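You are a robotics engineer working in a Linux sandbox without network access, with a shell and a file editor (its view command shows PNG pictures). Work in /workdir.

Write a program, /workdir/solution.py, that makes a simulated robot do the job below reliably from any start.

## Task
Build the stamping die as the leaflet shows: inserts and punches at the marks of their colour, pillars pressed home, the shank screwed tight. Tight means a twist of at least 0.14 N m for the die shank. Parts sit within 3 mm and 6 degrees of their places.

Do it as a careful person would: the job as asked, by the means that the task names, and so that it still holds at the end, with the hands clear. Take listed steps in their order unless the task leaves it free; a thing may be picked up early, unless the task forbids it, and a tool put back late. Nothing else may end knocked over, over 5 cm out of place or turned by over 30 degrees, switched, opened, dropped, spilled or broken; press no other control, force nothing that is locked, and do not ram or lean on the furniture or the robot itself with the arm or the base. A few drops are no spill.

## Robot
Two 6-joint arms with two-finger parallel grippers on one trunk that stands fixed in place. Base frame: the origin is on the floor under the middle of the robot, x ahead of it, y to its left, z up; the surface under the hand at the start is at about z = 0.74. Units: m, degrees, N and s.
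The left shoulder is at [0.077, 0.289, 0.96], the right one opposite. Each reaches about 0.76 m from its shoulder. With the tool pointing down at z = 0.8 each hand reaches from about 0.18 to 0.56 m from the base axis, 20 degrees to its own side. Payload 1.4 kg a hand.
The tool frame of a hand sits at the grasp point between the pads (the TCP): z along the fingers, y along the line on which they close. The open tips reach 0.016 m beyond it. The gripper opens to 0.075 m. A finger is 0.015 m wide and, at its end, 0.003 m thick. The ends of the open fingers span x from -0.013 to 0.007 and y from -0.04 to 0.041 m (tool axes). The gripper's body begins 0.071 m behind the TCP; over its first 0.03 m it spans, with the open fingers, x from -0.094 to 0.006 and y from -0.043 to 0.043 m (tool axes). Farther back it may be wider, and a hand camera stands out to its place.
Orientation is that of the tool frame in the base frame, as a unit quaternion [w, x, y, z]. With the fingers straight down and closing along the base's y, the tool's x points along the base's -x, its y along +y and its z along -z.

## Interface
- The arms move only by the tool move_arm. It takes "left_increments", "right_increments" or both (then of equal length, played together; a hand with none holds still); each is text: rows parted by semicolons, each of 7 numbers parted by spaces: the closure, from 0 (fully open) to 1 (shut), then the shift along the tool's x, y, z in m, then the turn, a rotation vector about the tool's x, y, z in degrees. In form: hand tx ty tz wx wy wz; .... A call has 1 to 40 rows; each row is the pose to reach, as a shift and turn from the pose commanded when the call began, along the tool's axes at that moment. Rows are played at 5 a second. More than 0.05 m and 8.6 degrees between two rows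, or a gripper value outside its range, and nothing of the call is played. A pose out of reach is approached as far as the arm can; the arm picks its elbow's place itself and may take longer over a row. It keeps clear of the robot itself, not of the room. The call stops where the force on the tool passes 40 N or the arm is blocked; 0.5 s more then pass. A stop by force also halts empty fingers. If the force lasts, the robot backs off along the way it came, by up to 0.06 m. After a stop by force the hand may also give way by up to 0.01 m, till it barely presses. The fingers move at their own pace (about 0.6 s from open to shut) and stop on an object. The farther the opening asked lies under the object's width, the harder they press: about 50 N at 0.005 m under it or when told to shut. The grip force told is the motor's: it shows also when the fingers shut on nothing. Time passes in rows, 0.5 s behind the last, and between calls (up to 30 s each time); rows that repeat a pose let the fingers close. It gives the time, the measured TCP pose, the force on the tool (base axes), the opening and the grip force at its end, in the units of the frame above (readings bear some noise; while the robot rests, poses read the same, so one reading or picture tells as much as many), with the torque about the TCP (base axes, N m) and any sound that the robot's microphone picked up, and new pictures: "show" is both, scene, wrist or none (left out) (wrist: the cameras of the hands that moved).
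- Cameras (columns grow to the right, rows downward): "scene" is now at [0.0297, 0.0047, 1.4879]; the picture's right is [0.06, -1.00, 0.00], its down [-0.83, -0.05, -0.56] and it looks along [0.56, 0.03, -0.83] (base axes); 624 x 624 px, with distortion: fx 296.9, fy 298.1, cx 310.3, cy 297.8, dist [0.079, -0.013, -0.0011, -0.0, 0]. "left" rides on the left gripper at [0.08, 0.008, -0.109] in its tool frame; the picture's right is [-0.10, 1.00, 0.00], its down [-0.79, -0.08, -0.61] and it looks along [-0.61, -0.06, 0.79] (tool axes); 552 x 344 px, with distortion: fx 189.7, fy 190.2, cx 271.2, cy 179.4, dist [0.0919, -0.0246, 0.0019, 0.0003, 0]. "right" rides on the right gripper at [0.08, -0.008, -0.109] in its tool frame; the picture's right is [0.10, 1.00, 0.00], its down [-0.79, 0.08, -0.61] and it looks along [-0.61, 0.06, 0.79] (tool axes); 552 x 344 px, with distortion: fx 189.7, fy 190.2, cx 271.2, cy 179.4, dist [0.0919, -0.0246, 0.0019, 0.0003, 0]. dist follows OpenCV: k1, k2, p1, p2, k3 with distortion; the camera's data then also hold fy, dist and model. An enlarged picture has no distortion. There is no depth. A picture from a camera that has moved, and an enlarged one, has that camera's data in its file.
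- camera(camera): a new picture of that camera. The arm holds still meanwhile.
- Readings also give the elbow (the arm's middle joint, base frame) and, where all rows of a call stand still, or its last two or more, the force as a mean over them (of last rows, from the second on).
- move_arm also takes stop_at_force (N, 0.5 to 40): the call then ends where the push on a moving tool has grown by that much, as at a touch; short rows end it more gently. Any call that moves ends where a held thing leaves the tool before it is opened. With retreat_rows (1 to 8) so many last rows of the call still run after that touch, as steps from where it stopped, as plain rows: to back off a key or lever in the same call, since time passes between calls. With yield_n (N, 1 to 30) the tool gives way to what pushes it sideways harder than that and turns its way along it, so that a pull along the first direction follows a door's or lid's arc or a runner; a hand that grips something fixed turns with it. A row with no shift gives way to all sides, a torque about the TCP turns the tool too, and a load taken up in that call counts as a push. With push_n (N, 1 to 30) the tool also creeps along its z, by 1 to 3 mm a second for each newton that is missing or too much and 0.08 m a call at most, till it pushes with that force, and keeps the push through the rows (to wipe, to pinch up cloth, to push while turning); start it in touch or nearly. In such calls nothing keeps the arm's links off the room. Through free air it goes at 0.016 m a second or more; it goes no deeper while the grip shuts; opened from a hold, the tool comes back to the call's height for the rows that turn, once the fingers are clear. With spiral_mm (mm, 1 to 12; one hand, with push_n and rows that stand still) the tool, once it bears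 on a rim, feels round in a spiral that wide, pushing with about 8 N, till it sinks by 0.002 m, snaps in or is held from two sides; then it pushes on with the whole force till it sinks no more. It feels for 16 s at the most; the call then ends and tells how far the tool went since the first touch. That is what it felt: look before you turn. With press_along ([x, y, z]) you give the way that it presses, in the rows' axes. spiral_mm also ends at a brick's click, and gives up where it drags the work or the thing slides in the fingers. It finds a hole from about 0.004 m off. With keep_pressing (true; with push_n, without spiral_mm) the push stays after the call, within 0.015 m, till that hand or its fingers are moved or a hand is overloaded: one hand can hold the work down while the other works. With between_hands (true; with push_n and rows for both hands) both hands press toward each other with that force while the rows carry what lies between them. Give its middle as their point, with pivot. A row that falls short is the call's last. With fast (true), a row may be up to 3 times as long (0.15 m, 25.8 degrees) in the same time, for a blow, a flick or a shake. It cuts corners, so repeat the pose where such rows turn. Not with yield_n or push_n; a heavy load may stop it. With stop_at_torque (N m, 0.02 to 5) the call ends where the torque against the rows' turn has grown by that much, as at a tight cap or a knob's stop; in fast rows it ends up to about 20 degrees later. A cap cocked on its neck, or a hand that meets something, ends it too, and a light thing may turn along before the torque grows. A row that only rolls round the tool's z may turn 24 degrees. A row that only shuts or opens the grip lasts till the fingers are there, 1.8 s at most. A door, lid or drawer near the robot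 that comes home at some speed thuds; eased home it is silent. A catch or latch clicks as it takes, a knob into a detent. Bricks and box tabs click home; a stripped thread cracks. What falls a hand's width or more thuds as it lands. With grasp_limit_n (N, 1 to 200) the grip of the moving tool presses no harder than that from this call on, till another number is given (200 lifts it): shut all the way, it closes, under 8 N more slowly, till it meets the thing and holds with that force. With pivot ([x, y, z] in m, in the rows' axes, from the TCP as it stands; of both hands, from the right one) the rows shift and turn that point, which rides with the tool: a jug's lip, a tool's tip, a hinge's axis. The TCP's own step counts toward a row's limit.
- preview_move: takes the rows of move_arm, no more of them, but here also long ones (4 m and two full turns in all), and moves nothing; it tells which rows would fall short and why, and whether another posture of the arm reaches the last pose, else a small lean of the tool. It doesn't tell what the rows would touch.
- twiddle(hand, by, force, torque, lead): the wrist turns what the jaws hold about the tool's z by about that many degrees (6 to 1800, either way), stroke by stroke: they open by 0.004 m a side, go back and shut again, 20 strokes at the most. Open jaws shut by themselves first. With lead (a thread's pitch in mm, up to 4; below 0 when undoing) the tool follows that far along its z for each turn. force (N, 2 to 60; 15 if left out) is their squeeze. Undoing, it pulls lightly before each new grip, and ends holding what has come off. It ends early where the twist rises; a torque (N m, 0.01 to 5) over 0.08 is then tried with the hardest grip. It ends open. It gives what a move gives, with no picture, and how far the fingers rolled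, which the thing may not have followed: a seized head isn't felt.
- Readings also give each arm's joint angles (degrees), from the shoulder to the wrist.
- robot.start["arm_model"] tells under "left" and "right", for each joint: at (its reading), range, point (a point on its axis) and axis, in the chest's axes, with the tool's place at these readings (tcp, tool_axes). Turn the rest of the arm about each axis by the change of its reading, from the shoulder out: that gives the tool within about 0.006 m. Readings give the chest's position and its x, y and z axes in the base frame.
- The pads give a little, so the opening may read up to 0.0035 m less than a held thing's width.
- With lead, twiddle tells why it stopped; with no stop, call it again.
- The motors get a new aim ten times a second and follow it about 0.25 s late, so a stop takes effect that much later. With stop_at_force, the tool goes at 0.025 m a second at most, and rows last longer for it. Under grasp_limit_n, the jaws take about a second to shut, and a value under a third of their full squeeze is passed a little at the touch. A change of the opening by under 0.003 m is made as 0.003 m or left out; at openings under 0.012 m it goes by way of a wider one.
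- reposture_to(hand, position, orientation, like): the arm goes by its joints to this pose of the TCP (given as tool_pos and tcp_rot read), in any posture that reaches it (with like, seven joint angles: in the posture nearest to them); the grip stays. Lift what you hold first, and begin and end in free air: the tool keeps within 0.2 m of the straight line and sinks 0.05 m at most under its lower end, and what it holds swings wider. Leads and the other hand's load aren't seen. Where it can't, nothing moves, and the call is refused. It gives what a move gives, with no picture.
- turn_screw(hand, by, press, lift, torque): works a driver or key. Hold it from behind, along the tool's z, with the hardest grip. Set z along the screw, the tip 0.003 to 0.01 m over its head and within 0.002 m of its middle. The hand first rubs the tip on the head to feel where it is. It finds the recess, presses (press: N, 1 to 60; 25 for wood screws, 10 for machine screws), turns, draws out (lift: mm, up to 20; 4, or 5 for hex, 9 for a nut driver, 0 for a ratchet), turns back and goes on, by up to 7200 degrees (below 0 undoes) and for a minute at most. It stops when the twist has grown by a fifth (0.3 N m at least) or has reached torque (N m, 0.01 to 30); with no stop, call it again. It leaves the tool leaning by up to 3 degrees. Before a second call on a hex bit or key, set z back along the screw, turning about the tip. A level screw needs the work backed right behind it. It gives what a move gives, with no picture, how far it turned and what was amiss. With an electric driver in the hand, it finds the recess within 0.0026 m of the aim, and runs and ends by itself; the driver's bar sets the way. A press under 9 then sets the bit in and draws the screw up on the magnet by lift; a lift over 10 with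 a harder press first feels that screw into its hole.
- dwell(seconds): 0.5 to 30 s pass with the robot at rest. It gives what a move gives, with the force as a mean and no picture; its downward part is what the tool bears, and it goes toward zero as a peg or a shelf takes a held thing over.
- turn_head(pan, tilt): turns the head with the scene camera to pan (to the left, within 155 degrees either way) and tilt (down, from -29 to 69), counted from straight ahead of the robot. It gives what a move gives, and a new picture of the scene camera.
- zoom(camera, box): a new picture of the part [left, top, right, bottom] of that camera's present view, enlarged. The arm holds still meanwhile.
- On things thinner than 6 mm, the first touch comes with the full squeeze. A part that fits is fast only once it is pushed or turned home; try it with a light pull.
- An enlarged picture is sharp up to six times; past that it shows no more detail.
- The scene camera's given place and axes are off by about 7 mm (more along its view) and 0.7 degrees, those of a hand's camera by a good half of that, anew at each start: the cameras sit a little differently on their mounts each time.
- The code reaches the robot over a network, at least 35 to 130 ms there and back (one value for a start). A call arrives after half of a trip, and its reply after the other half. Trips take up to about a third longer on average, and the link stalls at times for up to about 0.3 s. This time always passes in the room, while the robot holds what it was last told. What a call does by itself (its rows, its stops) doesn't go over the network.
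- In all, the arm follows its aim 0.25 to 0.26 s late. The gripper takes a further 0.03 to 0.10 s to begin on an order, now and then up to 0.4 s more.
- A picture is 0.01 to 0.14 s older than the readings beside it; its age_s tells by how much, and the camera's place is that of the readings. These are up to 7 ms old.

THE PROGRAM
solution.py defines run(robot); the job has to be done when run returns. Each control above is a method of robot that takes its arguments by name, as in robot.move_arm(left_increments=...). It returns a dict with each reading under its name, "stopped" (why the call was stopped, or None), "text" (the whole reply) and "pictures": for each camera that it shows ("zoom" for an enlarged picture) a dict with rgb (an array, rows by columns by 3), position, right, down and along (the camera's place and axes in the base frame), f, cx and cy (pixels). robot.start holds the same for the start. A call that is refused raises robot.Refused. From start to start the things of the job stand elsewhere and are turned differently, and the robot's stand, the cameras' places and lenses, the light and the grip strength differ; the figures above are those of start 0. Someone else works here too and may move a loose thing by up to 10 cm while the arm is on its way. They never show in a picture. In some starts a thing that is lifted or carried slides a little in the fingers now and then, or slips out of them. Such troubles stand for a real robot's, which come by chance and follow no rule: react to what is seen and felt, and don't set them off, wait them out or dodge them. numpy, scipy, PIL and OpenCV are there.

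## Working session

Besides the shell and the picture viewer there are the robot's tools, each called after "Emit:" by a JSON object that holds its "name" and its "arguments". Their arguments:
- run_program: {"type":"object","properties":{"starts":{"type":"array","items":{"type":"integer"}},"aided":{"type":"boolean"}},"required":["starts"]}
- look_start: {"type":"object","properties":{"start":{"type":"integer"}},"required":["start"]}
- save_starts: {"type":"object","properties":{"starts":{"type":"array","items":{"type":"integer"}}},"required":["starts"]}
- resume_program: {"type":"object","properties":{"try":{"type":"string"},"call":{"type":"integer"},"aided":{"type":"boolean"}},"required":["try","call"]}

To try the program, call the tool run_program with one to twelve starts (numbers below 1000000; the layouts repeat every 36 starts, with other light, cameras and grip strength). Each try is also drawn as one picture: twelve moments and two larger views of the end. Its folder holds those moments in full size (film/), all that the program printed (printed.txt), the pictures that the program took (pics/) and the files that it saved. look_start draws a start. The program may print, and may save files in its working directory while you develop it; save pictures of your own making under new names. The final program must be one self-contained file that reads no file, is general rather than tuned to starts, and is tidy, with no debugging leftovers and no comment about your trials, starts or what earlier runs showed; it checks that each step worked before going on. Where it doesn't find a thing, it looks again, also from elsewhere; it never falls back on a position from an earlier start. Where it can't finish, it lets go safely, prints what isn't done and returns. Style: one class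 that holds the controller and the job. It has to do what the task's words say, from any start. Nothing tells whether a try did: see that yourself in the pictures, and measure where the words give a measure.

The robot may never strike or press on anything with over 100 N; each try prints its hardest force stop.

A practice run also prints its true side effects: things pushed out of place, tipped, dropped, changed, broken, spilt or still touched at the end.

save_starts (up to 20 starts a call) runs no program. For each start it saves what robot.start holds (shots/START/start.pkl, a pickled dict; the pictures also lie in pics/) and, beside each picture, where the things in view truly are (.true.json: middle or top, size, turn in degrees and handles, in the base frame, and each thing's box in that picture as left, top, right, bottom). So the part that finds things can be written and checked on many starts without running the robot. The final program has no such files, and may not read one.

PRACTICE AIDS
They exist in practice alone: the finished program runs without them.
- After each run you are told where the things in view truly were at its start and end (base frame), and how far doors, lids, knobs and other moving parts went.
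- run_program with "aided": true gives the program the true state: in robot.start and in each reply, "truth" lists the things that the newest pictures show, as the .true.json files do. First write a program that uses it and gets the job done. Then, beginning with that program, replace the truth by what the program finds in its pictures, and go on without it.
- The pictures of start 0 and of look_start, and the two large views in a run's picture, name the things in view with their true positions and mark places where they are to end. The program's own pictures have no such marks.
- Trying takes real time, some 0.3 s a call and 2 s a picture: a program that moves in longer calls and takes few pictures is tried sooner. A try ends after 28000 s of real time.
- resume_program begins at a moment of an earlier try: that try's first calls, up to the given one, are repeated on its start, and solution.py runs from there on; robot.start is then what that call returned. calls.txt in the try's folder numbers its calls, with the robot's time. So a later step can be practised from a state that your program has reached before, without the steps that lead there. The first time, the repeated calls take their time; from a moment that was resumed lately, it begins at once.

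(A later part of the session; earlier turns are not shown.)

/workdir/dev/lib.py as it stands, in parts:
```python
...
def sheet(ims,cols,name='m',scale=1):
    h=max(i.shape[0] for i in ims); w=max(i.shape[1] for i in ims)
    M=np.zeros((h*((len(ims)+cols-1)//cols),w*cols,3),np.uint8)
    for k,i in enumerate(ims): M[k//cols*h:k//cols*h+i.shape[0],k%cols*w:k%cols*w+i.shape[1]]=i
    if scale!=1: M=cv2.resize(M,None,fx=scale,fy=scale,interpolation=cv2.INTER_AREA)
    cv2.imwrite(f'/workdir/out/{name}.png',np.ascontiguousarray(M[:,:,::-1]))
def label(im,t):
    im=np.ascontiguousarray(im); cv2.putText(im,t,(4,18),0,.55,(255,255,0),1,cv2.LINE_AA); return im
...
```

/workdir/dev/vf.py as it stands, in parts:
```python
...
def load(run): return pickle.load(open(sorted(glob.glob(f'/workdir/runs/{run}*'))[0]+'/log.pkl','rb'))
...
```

Emit:
{"name": "run_program", "arguments": {"starts": [72,73,74,75,76,77], "aided": true}}

```text
start 72: the program ran to its end; ended at 1305 s after 403 calls; force stops 0; side effects: none; picture: runs/049_start72/film.png
truly, at the start (base frame, m): die shoe middle [0.366, 0.093, 0.752], turned -148.0 degrees; strip guide middle [0.702, 0.436, 0.754], turned 39.0 degrees; die spring middle [0.634, -0.172, 0.756], turned -119.0 degrees; bronze bush middle [0.427, -0.047, 0.751], turned 161.0 degrees; strip guide middle [0.591, 0.126, 0.754], turned 46.0 degrees; die spring middle [0.408, -0.101, 0.756], turned 20.0 degrees; bronze bush middle [0.653, -0.251, 0.751], turned -141.0 degrees; pilot insert middle [0.343, -0.253, 0.752], turned 129.0 degrees; pilot punch middle [0.54, -0.282, 0.778], turned -90.0 degrees; slot insert middle [0.582, -0.015, 0.752], turned 54.0 degrees; slot punch middle [0.54, -0.199, 0.779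], turned -90.0 degrees; form insert middle [0.407, -0.179, 0.752], turned 7.0 degrees; form punch middle [0.54, -0.324, 0.778], turned -90.0 degrees; parting insert middle [0.352, -0.135, 0.752], turned -119.0 degrees; parting punch middle [0.54, -0.24, 0.778], turned -90.0 degrees; stripper plate middle [0.302, 0.34, 0.745], turned -85.0 degrees
truly, at the end (base frame, m): die shoe middle [0.342, 0.016, 0.752], turned -148.0 degrees; strip guide middle [0.702, 0.436, 0.754], turned 39.0 degrees; die spring middle [0.634, -0.172, 0.756], turned -119.0 degrees; bronze bush middle [0.427, -0.047, 0.751], turned 161.0 degrees; strip guide middle [0.591, 0.126, 0.754], turned 46.0 degrees; die spring middle [0.408, -0.101, 0.756], turned 20.0 degrees; bronze bush middle [0.653, -0.251, 0.751], turned -141.0 degrees; pilot insert middle [0.376, 0.037, 0.76], turned -148.0 degrees; pilot punch middle [0.54, -0.282, 0.778], turned -90.0 degrees; slot insert middle [0.354, 0.023, 0.76], turned 32.0 degrees; slot punch middle [0.54, -0.199, 0.779], turned -90.0 degrees; form insert middle [0.43, 0.138, 0.752], turned 149.0 degrees; form punch middle [0.54, -0.324, 0.778], turned -90.0 degrees; parting insert middle [0.317, -0.037, 0.776], turned 138.0 degrees; parting punch middle [0.54, -0.24, 0.778], turned -90.0 degrees; stripper plate middle [0.302, 0.34, 0.745], turned -85.0 degrees
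drops ['grey insert', 'bush', 'holder', 'blue insert', 'yellow punch', 'red punch']
Not done: grey insert, guide, guide, pillar, pillar, stripper, spring, spring, bush, bush, holder, red punch, yellow punch, blue punch, grey punch, top plate, shank, tightening the shank
[403 t1305 f2344] real 2414 cpu 1163

start 73: the program ran to its end; ended at 2393 s after 973 calls; force stops 0; side effects: none; picture: runs/049_start73/film.png
truly, at the start (base frame, m): die shoe middle [0.322, 0.267, 0.752], turned -132.0 degrees; strip guide middle [0.662, 0.494, 0.754], turned 152.0 degrees; die spring middle [0.409, -0.076, 0.756], turned 137.0 degrees; bronze bush middle [0.42, -0.208, 0.751], turned 131.0 degrees; strip guide middle [0.485, 0.233, 0.754], turned 100.0 degrees; die spring middle [0.562, -0.047, 0.756], turned -124.0 degrees; bronze bush middle [0.31, -0.103, 0.751], turned -151.0 degrees; pilot insert middle [0.276, 0.006, 0.752], turned 126.0 degrees; pilot punch middle [0.49, -0.132, 0.778], turned -90.0 degrees; slot insert middle [0.303, 0.081, 0.752], turned -50.0 degrees; slot punch middle [0.49, -0.049, 0.779], turned -90.0 degrees; form insert middle [0.562, -0.13, 0.752], turned -32.0 degrees; form punch middle [0.49, -0.174, 0.778], turned -90.0 degrees; parting insert middle [0.411, 0.04, 0.752], turned 51.0 degrees; parting punch middle [0.49, -0.09, 0.778], turned -90.0 degrees; stripper plate middle [0.249, 0.51, 0.745], turned -75.0 degrees
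truly, at the end (base frame, m): die shoe middle [0.303, 0.051, 0.752], turned -132.0 degrees; strip guide middle [0.32, 0.037, 0.762], turned 48.0 degrees; die spring middle [0.314, -0.43, 0.748], turned -90.0 degrees; bronze bush middle [0.42, -0.208, 0.751], turned 131.0 degrees; strip guide middle [0.287, 0.066, 0.762], turned 48.0 degrees; die spring middle [0.347, 0.1, 0.802], turned -105.0 degrees; bronze bush middle [0.31, -0.103, 0.751], turned -151.0 degrees; pilot insert middle [0.329, 0.08, 0.76], turned -132.0 degrees; pilot punch middle [0.49, -0.132, 0.778], turned -90.0 degrees; slot insert middle [0.312, 0.061, 0.76], turned 48.0 degrees; slot punch middle [0.49, -0.049, 0.779], turned -90.0 degrees; form insert middle [0.295, 0.042, 0.76], turned 48.0 degrees; form punch middle [0.49, -0.174, 0.778], turned -90.0 degrees; parting insert middle [0.277, 0.022, 0.76], turned 48.0 degrees; parting punch middle [0.49, -0.09, 0.778], turned -90.0 degrees; stripper plate middle [0.303, 0.051, 0.781], turned 48.0 degrees
drops ['red punch', 'yellow punch', 'spring', 'holder', 'yellow insert', 'grey punch']
Not done: spring, bush, bush, holder, red punch, yellow punch, blue punch, grey punch, top plate, shank, tightening the shank
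[973 t2393 f1319] real 1876 cpu 526

start 74: the program ran to its end; ended at 1549 s after 648 calls; force stops 0; side effects: none; picture: runs/049_start74/film.png
truly, at the start (base frame, m): die shoe middle [0.394, -0.091, 0.752], turned -152.0 degrees; strip guide middle [0.367, 0.328, 0.754], turned 21.0 degrees; die spring middle [0.212, -0.097, 0.756], turned 116.0 degrees; bronze bush middle [0.534, -0.489, 0.751], turned -148.0 degrees; strip guide middle [0.517, 0.379, 0.754], turned 35.0 degrees; die spring middle [0.186, -0.377, 0.756], turned 72.0 degrees; bronze bush middle [0.361, -0.235, 0.751], turned -85.0 degrees; pilot insert middle [0.29, -0.342, 0.752], turned 110.0 degrees; pilot punch middle [0.44, -0.382, 0.778], turned -90.0 degrees; slot insert middle [0.174, -0.193, 0.752], turned -74.0 degrees; slot punch middle [0.44, -0.299, 0.779], turned -90.0 degrees; form insert middle [0.291, -0.29, 0.752], turned -144.0 degrees; form punch middle [0.44, -0.424, 0.778], turned -90.0 degrees; parting insert middle [0.236, -0.314, 0.752], turned 97.0 degrees; parting punch middle [0.44, -0.34, 0.778], turned -90.0 degrees; stripper plate middle [0.214, 0.161, 0.745], turned 72.0 degrees
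truly, at the end (base frame, m): die shoe middle [0.351, -0.041, 0.752], turned -152.0 degrees; strip guide middle [0.341, -0.021, 0.762], turned 28.0 degrees; die spring middle [0.409, -0.009, 0.802], turned -2.0 degrees; bronze bush middle [0.293, -0.072, 0.829], turned 177.0 degrees; strip guide middle [0.361, -0.06, 0.762], turned 28.0 degrees; bronze bush middle [0.41, -0.01, 0.829], turned -55.0 degrees; pilot insert middle [0.385, -0.022, 0.76], turned -152.0 degrees; pilot punch middle [0.385, -0.023, 0.81], turned 28.0 degrees; slot insert middle [0.363, -0.034, 0.76], turned 28.0 degrees; slot punch middle [0.347, -0.069, 0.838], turned -147.0 degrees; form insert middle [0.34, -0.047, 0.76], turned -150.0 degrees; form punch middle [0.44, -0.424, 0.778], turned -90.0 degrees; parting insert middle [0.317, -0.059, 0.76], turned -152.0 degrees; parting punch middle [0.44, -0.34, 0.778], turned -90.0 degrees; stripper plate middle [0.352, -0.04, 0.781], turned 28.0 degrees; punch plate middle [0.351, -0.042, 0.827], turned 28.0 degrees
drops ['red punch', 'yellow punch', 'spring', 'holder', 'yellow insert', 'grey punch']
Not done: yellow punch, blue punch, grey punch, top plate, shank, tightening the shank
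[648 t1246 f597] real 2528 cpu 1147

start 75: the program ran to its end; ended at 1663 s after 565 calls; force stops 0; side effects: none; picture: runs/049_start75/film.png
truly, at the start (base frame, m): die shoe middle [0.454, -0.01, 0.752], turned -83.0 degrees; strip guide middle [0.446, 0.175, 0.754], turned 155.0 degrees; die spring middle [0.626, -0.225, 0.756], turned 119.0 degrees; bronze bush middle [0.622, -0.336, 0.751], turned 124.0 degrees; strip guide middle [0.582, 0.358, 0.754], turned 50.0 degrees; die spring middle [0.277, -0.053, 0.756], turned 137.0 degrees; bronze bush middle [0.236, -0.373, 0.751], turned -6.0 degrees; pilot insert middle [0.268, -0.186, 0.752], turned 170.0 degrees; pilot punch middle [0.49, -0.332, 0.778], turned -90.0 degrees; slot insert middle [0.385, -0.161, 0.752], turned -89.0 degrees; slot punch middle [0.49, -0.249, 0.779], turned -90.0 degrees; form insert middle [0.287, -0.31, 0.752], turned 125.0 degrees; form punch middle [0.49, -0.374, 0.778], turned -90.0 degrees; parting insert middle [0.423, -0.223, 0.752], turned 49.0 degrees; parting punch middle [0.49, -0.29, 0.778], turned -90.0 degrees; stripper plate middle [0.296, 0.107, 0.745], turned -64.0 degrees
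truly, at the end (base frame, m): die shoe middle [0.366, 0.002, 0.752], turned -83.0 degrees; strip guide middle [0.446, 0.175, 0.754], turned 155.0 degrees; die spring middle [0.626, -0.225, 0.756], turned 119.0 degrees; bronze bush middle [0.622, -0.336, 0.751], turned 124.0 degrees; strip guide middle [0.582, 0.358, 0.754], turned 50.0 degrees; die spring middle [0.277, -0.053, 0.756], turned 137.0 degrees; bronze bush middle [0.236, -0.373, 0.751], turned -6.0 degrees; pilot insert middle [0.362, 0.04, 0.76], turned -83.0 degrees; pilot punch middle [0.49, -0.332, 0.778], turned -90.0 degrees; slot insert middle [0.381, -0.178, 0.752], turned 60.0 degrees; slot punch middle [0.49, -0.249, 0.779], turned -90.0 degrees; form insert middle [0.287, -0.31, 0.752], turned 125.0 degrees; form punch middle [0.49, -0.374, 0.778], turned -90.0 degrees; parting insert middle [0.423, -0.223, 0.752], turned 49.0 degrees; parting punch middle [0.49, -0.29, 0.778], turned -90.0 degrees; stripper plate middle [0.461, 0.241, 0.745], turned -29.0 degrees
drops ['blue insert', 'yellow insert', 'holder', 'grey punch', 'yellow punch', 'shank']
Not done: yellow insert, blue insert, grey insert, guide, guide, pillar, pillar, stripper, spring, spring, bush, bush, holder, red punch, yellow punch, blue punch, grey punch, top plate, shank, tightening the shank
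[565 t1663 f1163] real 1041 cpu 291

start 76: the program ran to its end; ended at 1762 s after 745 calls; force stops 0; side effects: none; picture: runs/049_start76/film.png
truly, at the start (base frame, m): die shoe middle [0.367, 0.081, 0.752], turned 172.0 degrees; strip guide middle [0.365, 0.432, 0.754], turned 163.0 degrees; die spring middle [0.392, -0.234, 0.756], turned 60.0 degrees; bronze bush middle [0.408, -0.408, 0.751], turned 53.0 degrees; strip guide middle [0.574, 0.165, 0.754], turned 115.0 degrees; die spring middle [0.426, -0.048, 0.756], turned -4.0 degrees; bronze bush middle [0.227, -0.113, 0.751], turned 85.0 degrees; pilot insert middle [0.267, -0.264, 0.752], turned 112.0 degrees; pilot punch middle [0.49, -0.232, 0.778], turned -90.0 degrees; slot insert middle [0.273, -0.01, 0.752], turned 160.0 degrees; slot punch middle [0.49, -0.149, 0.779], turned -90.0 degrees; form insert middle [0.43, -0.144, 0.752], turned 30.0 degrees; form punch middle [0.49, -0.274, 0.778], turned -90.0 degrees; parting insert middle [0.295, -0.135, 0.752], turned -55.0 degrees; parting punch middle [0.49, -0.19, 0.778], turned -90.0 degrees; stripper plate middle [0.226, 0.285, 0.745], turned -99.0 degrees
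truly, at the end (base frame, m): die shoe middle [0.307, 0.041, 0.752], turned 173.0 degrees; strip guide middle [0.304, 0.019, 0.762], turned 173.0 degrees; die spring middle [0.241, 0.05, 0.802], turned 114.0 degrees; bronze bush middle [0.241, 0.049, 0.829], turned 145.0 degrees; strip guide middle [0.309, 0.063, 0.762], turned 173.0 degrees; die spring middle [0.371, 0.033, 0.802], turned 19.0 degrees; bronze bush middle [0.372, 0.032, 0.829], turned 174.0 degrees; pilot insert middle [0.345, 0.036, 0.76], turned 173.0 degrees; pilot punch middle [0.345, 0.035, 0.81], turned 172.0 degrees; slot insert middle [0.319, 0.04, 0.76], turned 173.0 degrees; slot punch middle [0.319, 0.038, 0.81], turned 172.0 degrees; form insert middle [0.294, 0.043, 0.76], turned -7.0 degrees; form punch middle [0.293, 0.042, 0.81], turned 172.0 degrees; parting insert middle [0.268, 0.046, 0.76], turned -7.0 degrees; parting punch middle [0.246, 0.025, 0.838], turned -179.0 degrees; stripper plate middle [0.307, 0.041, 0.781], turned -7.0 degrees
drops ['red punch', 'blue insert', 'shank', 'guide', 'stripper', 'grey punch']
Not done: grey punch, top plate, shank, tightening the shank
[745 t1550 f819] real 2700 cpu 1284

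start 77: the program ran to its end; ended at 1408 s after 534 calls; force stops 0; side effects: none; picture: runs/049_start77/film.png
truly, at the start (base frame, m): die shoe middle [0.284, 0.072, 0.752], turned 92.0 degrees; strip guide middle [0.527, 0.334, 0.754], turned -126.0 degrees; die spring middle [0.391, -0.103, 0.756], turned -97.0 degrees; bronze bush middle [0.458, -0.074, 0.751], turned 30.0 degrees; strip guide middle [0.538, 0.483, 0.754], turned 20.0 degrees; die spring middle [0.534, -0.482, 0.756], turned -9.0 degrees; bronze bush middle [0.257, -0.387, 0.751], turned 125.0 degrees; pilot insert middle [0.305, -0.273, 0.752], turned -78.0 degrees; pilot punch middle [0.49, -0.332, 0.778], turned -90.0 degrees; slot insert middle [0.303, -0.078, 0.752], turned 166.0 degrees; slot punch middle [0.49, -0.249, 0.779], turned -90.0 degrees; form insert middle [0.567, -0.332, 0.752], turned -148.0 degrees; form punch middle [0.49, -0.374, 0.778], turned -90.0 degrees; parting insert middle [0.354, -0.241, 0.752], turned 121.0 degrees; parting punch middle [0.49, -0.29, 0.778], turned -90.0 degrees; stripper plate middle [0.286, 0.322, 0.745], turned 96.0 degrees
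truly, at the end (base frame, m): die shoe middle [0.302, 0.042, 0.752], turned 92.0 degrees; strip guide middle [0.527, 0.334, 0.754], turned -126.0 degrees; die spring middle [0.391, -0.103, 0.756], turned -97.0 degrees; bronze bush middle [0.459, -0.074, 0.751], turned 31.0 degrees; strip guide middle [0.538, 0.483, 0.754], turned 20.0 degrees; die spring middle [0.534, -0.482, 0.756], turned -9.0 degrees; bronze bush middle [0.257, -0.387, 0.751], turned 125.0 degrees; pilot insert middle [0.304, 0.004, 0.76], turned 92.0 degrees; pilot punch middle [0.49, -0.332, 0.778], turned -90.0 degrees; slot insert middle [0.303, 0.029, 0.76], turned 93.0 degrees; slot punch middle [0.49, -0.249, 0.779], turned -90.0 degrees; form insert middle [0.302, 0.055, 0.76], turned 93.0 degrees; form punch middle [0.49, -0.374, 0.778], turned -90.0 degrees; parting insert middle [0.309, 0.126, 0.776], turned 85.0 degrees; parting punch middle [0.49, -0.29, 0.778], turned -90.0 degrees; stripper plate middle [0.286, 0.322, 0.745], turned 96.0 degrees
drops ['grey insert', 'guide', 'yellow insert', 'spring', 'blue insert', 'shank']
Not done: grey insert, guide, guide, pillar, pillar, stripper, spring, spring, bush, bush, holder, red punch, yellow punch, blue punch, grey punch, top plate, shank, tightening the shank
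[534 t1408 f2189] real 1509 cpu 512
```

```bash
cd /workdir; sed -i 's/| cut -c1-\${2:-170}/| sed -E "s\/array\/\/g; s\/ t[0-9]+ f[0-9]+\/\/" | cut -c1-${2:-170}/' dev/sm; for s in 72 73 74 75 76 77; do dev/sm 049_start$s 150 200 | grep -v "review \[" | head -24; done
```

```text
== 049_start72 Not done: grey insert, guide, guide, pillar, pillar, stripper, spring, spring, bush, bush, holder, red punch, yellow punch, blue punch, grey punch, to
[141] DROP blue insert on [343. -7. 792.] die [12. 19. 52.]
[141] !! travel injected drop
[157] PROP blue insert [343. -2. 782.] tilt 4 1.69 [0.68, 0.77, 0.83]
[157] PROP blue insert [343. -2. 782.] tilt 4 1.68 [0.67, 0.76, 0.82]
[157] hunt blue insert propped [344. -1. 765.] 75 true [(([344., -2., 776.]), 0, 157)]
[171] put_away right
[203] DROP grey insert on [325. -46. 793.] die [45. 42. 53.]
[203] !! travel injected drop
[219] PROP grey insert on its face [357. 17. 753.] tilt 8 1.51 [0.78, 0.8, 0.69]
[219] PROP upturned grey insert [333. 8. 759.] tilt 8 1.44 [0.87, 0.77, 0.62]
[219] hunt grey insert on its face propped [355. 19. 742.] 171 true [(([326., -45., 776.]), 0, 219)]
[219] plan_pickup grey insert on its face twist_for None
[219] !! shove the grey insert cannot be reached
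[231] hunt grey insert on its face loose [329. -62. 740.] 48 true [(([326., -45., 776.]), 0, 231)]
[237] !! grasp the fingers missed the grey insert
[254] PROP grey insert on its face [334. -1. 766.] tilt 7 1.46 [0.63, 0.68, 0.7]
[254] PROP grey insert on its side [336. 3. 759.] tilt 9 1.4 [0.72, 0.68, 0.59]
[254] hunt grey insert on its face propped [334. 0. 755.] 139 true [(([317., -37., 776.]), 0, 254)]
[254] plan_pickup grey insert on its face twist_for None
[254] !! shove the grey insert cannot be reached
[270] PROP grey insert on its side [354. 27. 752.] tilt 28 1.38 [0.71, 0.67, 0.8]
[270] PROP grey insert on its face [349. 36. 778.] tilt 49 1.29 [0.58, 0.71, 0.58]
[270] hunt grey insert on its side propped [358. 20. 742.] 171 true [(([317., -37., 776.]), 0, 270)]
== 049_start73 Not done: spring, bush, bush, holder, red punch, yellow punch, blue punch, grey punch, top plate, shank, tightening the shank [973 t2393 f1319] real 1
[87] !! find_closely the red insert is not where it was
[133] DROP yellow insert on [344. 86. 795.] die [-51. 9. 55.]
[133] !! travel injected drop
[149] PROP yellow insert on its side [387. 82. 777.] tilt 2 1.74 [0.78, 0.79, 0.77]
[149] PROP yellow insert on its side [388. 82. 777.] tilt 6 1.72 [0.73, 0.79, 0.79]
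[149] hunt yellow insert on its side propped [384. 82. 764.] 165 true [(([382., 77., 776.]), 90, 149)]
[161] put_away left
[382] enter pillar left None
[459] TEXT move_arm heard: thud
[460] DROP spring on [367. 75. 874.] die [-56. 34. 134.]
[460] !! travel injected drop
[476] PROP lying spring [312. 102. 750.] tilt 19 1.41 [0.99, 0.34, 1.0]
[476] PROP lying spring [311. 111. 782.] tilt 44 1.27 [0.91, 0.72, 0.76]
[476] hunt lying spring propped [309. 110. 738.] 39 true [(([ 314., -430., 748.]), 90, 476), (([562., -47., 756.]), 0, 476)]
[476] plan_pickup lying spring twist_for None
[476] !! shove the spring cannot be reached
[490] PROP lying spring [299. 104. 764.] tilt 42 0.82 [0.28, 0.42, 0.35]
[490] PROP spring [307. 114. 778.] tilt 11 0.75 [0.35, 0.36, 0.4]
[490] hunt lying spring loose None 39 true [(([ 314., -430., 748.]), 90, 490), (([562., -47., 756.]), 0, 490)]
[526] PROP lying spring [300. 104. 766.] tilt 33 0.85 [0.3, 0.39, 0.41]
[526] PROP lying spring [350. 107. 783.] tilt 104 0.8 [0.55, 0.58, 0.82]
[526] hunt lying spring loose None 39 true [(([ 314., -430., 748.]), 90, 526), (([347., 100., 802.]), 0, 526)]
[558] seek ['lying spring'] 0
== 049_start74 Not done: yellow punch, blue punch, grey punch, top plate, shank, tightening the shank [648 t1246 f597] real 2528 cpu 1147 
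[8] overlook ['yellow insert'] ['pillar', 'pillar', 'red punch', 'yellow punch', 'blue punch', 'grey punch', 'shank']
[43] overlook ['spring', 'yellow insert'] ['pillar', 'pillar', 'red punch', 'yellow punch', 'blue punch', 'grey punch', 'shank']
[88] plan_pickup yellow insert twist_for [ 0. 0. -15.]
[99] DROP yellow insert on [264. -44. 789.] die [ 70. -35. 49.]
[99] !! travel injected drop
[115] PROP yellow insert on its side [298. -57. 777.] tilt 4 1.66 [0.78, 0.77, 0.74]
[115] PROP yellow insert on its side [298. -57. 777.] tilt 4 1.65 [0.77, 0.75, 0.74]
[115] hunt yellow insert on its side propped [296. -55. 765.] 75 true [(([301., -54., 776.]), 90, 115)]
[128] put_away right
[306] plan_pickup stripper twist_for None
[324] shove stripper [224. 150.]
[378] TEXT move_arm heard: thud
[379] DROP spring on [309. -92. 891.] die [ 52. 29. 151.]
[379] !! travel injected drop
[511] DROP holder on [310. 61. 841.] die [ -20. -109. 101.]
[511] !! travel injected drop
[556] DROP red punch on [401. -64. 847.] die [-41. 45. 107.]
[556] !! travel injected drop
[610] DROP yellow punch on [364. -52. 845.] die [-13. 19. 105.]
[610] !! travel injected drop
[618] plan_pickup yellow punch on its side twist_for None
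[618] !! shove the yellow punch cannot be reached
[621] plan_pickup yellow punch on its side twist_for None
== 049_start75 Not done: yellow insert, blue insert, grey insert, guide, guide, pillar, pillar, stripper, spring, spring, bush, bush, holder, red punch, yellow punch
[105] DROP yellow insert on [390. -86. 794.] die [89. 13. 54.]
[105] !! travel injected drop
[121] PROP yellow insert [388. -83. 783.] tilt 3 1.7 [0.72, 0.76, 0.77]
[121] PROP yellow insert [388. -83. 783.] tilt 8 1.68 [0.72, 0.75, 0.77]
[121] hunt yellow insert propped [389. -84. 766.] 75 true [(([389., -82., 776.]), 0, 121)]
[128] TEXT move_arm stopped in row 4 (right hand): the held thing left the tool; the commanded pose is now the measured one
[145] PROP upturned yellow insert [334. 15. 765.] tilt 25 1.14 [0.39, 0.58, 0.66]
[145] PROP yellow insert on its face [334. 7. 787.] tilt 17 1.13 [0.32, 0.65, 0.45]
[145] hunt yellow insert loose None 75 true [(([ 381., -178., 752.]), 180, 145)]
[176] seek ['yellow insert'] 0
[190] PROP yellow insert on its face [330. 30. 754.] tilt 3 1.23 [0.44, 0.5, 0.54]
[190] PROP yellow insert on its face [334. -3. 757.] tilt 22 1.17 [0.52, 0.58, 0.38]
[190] hunt yellow insert loose None 75 true [(([ 381., -178., 752.]), 180, 190)]
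[221] seek ['yellow insert'] 0
[235] PROP yellow insert on its side [332. 16. 771.] tilt 6 1.31 [0.5, 0.58, 0.46]
[235] PROP upturned yellow insert [332. 14. 750.] tilt 71 1.15 [0.71, 0.67, 0.57]
[235] hunt yellow insert on its side propped [336. 15. 758.] 75 true [(([ 381., -178., 752.]), 180, 235)]
[235] plan_pickup yellow insert on its side twist_for None
[235] !! shove the yellow insert cannot be reached
[250] PROP yellow insert on its side [333. 4. 764.] tilt 14 1.25 [0.4, 0.53, 0.46]
[250] PROP yellow insert on its face [335. 12. 753.] tilt 52 1.19 [0.44, 0.56, 0.44]
[250] hunt yellow insert on its side loose None 75 true [(([ 381., -178., 752.]), 180, 250)]
[282] seek ['yellow insert on its side'] 0
== 049_start76 Not done: grey punch, top plate, shank, tightening the shank [745 t1550 f819] real 2700 cpu 1284 
[151] DROP blue insert on [360. -5. 789.] die [-59. 39. 49.]
[151] !! travel injected drop
[246] DROP guide on [341. 63. 781.] die [-30. -25. 41.]
[246] !! travel injected drop
[262] PROP guide [342. 62. 782.] tilt 4 1.6 [0.84, 0.75, 0.76]
[262] PROP guide [342. 62. 782.] tilt 5 1.59 [0.83, 0.76, 0.76]
[262] hunt guide propped [341. 61. 763.] 57 true [(([365., 432., 754.]), 0, 262), (([341., 62., 778.]), 0, 262)]
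[274] put_away left
[377] DROP stripper on [355. 354. 754.] die [ -2. -316. 14.]
[377] !! travel injected drop
[392] PROP stripper [358. 359. 754.] tilt 3 1.86 [0.89, 0.89, 0.86]
[392] PROP stripper [358. 359. 754.] tilt 3 1.86 [0.89, 0.89, 0.87]
[392] hunt stripper propped [358. 359. 747.] 40 true [(([355., 357., 755.]), 0, 392)]
[404] put_away left
[555] DROP red punch on [348. 29. 875.] die [-42. 6. 135.]
[555] !! travel injected drop
[562] plan_pickup red punch on its side twist_for None
[576] shove red punch on its side [395. 102.]
[674] DROP grey punch on [285. 28. 873.] die [ 19. 17. 133.]
[674] !! travel injected drop
[687] hunt grey punch on its side loose [274. -48. 740.] 16 true [(([283., 26., 865.]), 0, 687)]
[689] !! find_closely the grey punch is not where it was
[704] PROP grey punch on its side [342. 4. 756.] tilt 42 1.31 [0.42, 0.63, 0.7]
== 049_start77 Not done: grey insert, guide, guide, pillar, pillar, stripper, spring, spring, bush, bush, holder, red punch, yellow punch, blue punch, grey punch, to
[84] TEXT move_arm stopped in row 21 (right hand): the held thing left the tool; the commanded pose is now the measured one
[124] DROP yellow insert on [311. 23. 791.] die [-26. -10. 51.]
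[124] !! travel injected drop
[141] PROP yellow insert on its side [305. 54. 776.] tilt 17 1.59 [0.76, 0.69, 0.52]
[141] PROP yellow insert on its side [304. 53. 776.] tilt 20 1.56 [0.74, 0.66, 0.52]
[141] hunt yellow insert on its side propped [302. 49. 765.] 75 true [(([310., 47., 774.]), 90, 141)]
[141] plan_pickup yellow insert on its side twist_for [7. 4. 1.]
[147] !! grasp the fingers missed the yellow insert
[164] PROP yellow insert on its side [305. 53. 780.] tilt 22 1.61 [0.66, 0.68, 0.69]
[164] PROP yellow insert on its side [305. 53. 776.] tilt 14 1.59 [0.72, 0.69, 0.51]
[164] hunt yellow insert on its side propped [310. 49. 769.] 75 true [(([308., 47., 774.]), 90, 164)]
[170] !! grasp the fingers missed the yellow insert
[188] PROP yellow insert on its side [312. 53. 776.] tilt 22 1.59 [0.64, 0.68, 0.63]
[188] PROP yellow insert on its face [312. 54. 778.] tilt 19 1.55 [0.63, 0.74, 0.65]
[188] hunt yellow insert on its side propped [317. 49. 765.] 75 true [(([314., 47., 774.]), 90, 188)]
[188] plan_pickup yellow insert on its side twist_for [-10. 6. -1.]
[198] !! grasp the fingers missed the yellow insert
[216] PROP yellow insert on its face [310. 56. 775.] tilt 2 1.64 [0.66, 0.73, 0.75]
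[216] PROP yellow insert on its face [310. 56. 775.] tilt 2 1.63 [0.65, 0.71, 0.75]
[216] hunt yellow insert on its face propped [311. 54. 764.] 75 true [(([315., 48., 774.]), 90, 216)]
[229] put_away left
[277] DROP blue insert on [350. 35. 828.] die [-14. -50. 88.]
[277] !! travel injected drop
```

```bash
cd /workdir; for s in 76 77; do dev/sm 049_start$s 130 200 | grep -E "hunt|!!|DROP" | tail -n +13 | head -14; done; cat > dev/hv.py <<'E'
"""hv.py RUN:call ... : the views taken by hunts (raw) after that call"""
from vf import *
ims=[]
for a in sys.argv[1:]:
    run,c=a.split(':'); L=load(run); V=[v for v in L['views'] if v['call']>int(c) and v['camera']!='scene'][:3]
    for v in V: ims.append(label(cv2.imdecode(v['jpg'],1)[:,:,::-1].copy(),f"{run} {v['call']}"))
sheet(ims,3)
E
cd dev; python3 hv.py 049_start72:210 049_start75:136 049_start76:695 049_start77:132
```

```text
[687] hunt grey punch on its side loose [274. -48. 740.] 16 true [(([283., 26., 865.]), 0, 687)]
[689] !! find_closely the grey punch is not where it was
[704] hunt grey punch on its side propped [326. 6. 755.] 105 true [(([283., 26., 865.]), 0, 704)]
[704] !! shove the grey punch cannot be reached
[718] hunt grey punch on its side loose [180. -6. 740.] 16 true [(([246., 25., 838.]), 86, 718)]
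[718] !! shove the grey punch cannot be reached
[724] !! shove the grey punch cannot be reached
[727] !! shove the grey punch cannot be reached
[730] !! shove the grey punch cannot be reached
[733] !! shove the grey punch cannot be reached
[736] !! shove the grey punch cannot be reached
[739] !! shove the grey punch cannot be reached
[742] !! shove the grey punch cannot be reached
[745] !! shove the grey punch cannot be reached
[367] !! travel injected drop
[385] hunt upturned grey insert propped [306. 56. 759.] 139 true [(([309., 126., 776.]), 180, 385)]
[385] !! shove the grey insert cannot be reached
[400] hunt upturned grey insert propped [305. 60. 769.] 139 true [(([309., 126., 776.]), 180, 400)]
[405] !! grasp the fingers missed the grey insert
[422] hunt upturned grey insert loose None 139 true [(([309., 126., 776.]), 180, 422)]
[428] !! find_closely the grey insert is not where it was
[435] !! find_closely the grey insert is not where it was
[444] hunt grey insert on its side loose [ 158. -492. 740.] 64 true [(([309., 126., 776.]), 180, 444)]
[446] !! find_closely the grey insert is not where it was
[459] hunt grey insert on its side loose None 96 true [(([309., 126., 776.]), 180, 459)]
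[463] !! find_closely the grey insert is not where it was
[470] !! find_closely the grey insert is not where it was
[480] hunt grey insert on its side loose [ 165. -457. 740.] 64 true [(([309., 126., 776.]), 180, 480)]
```

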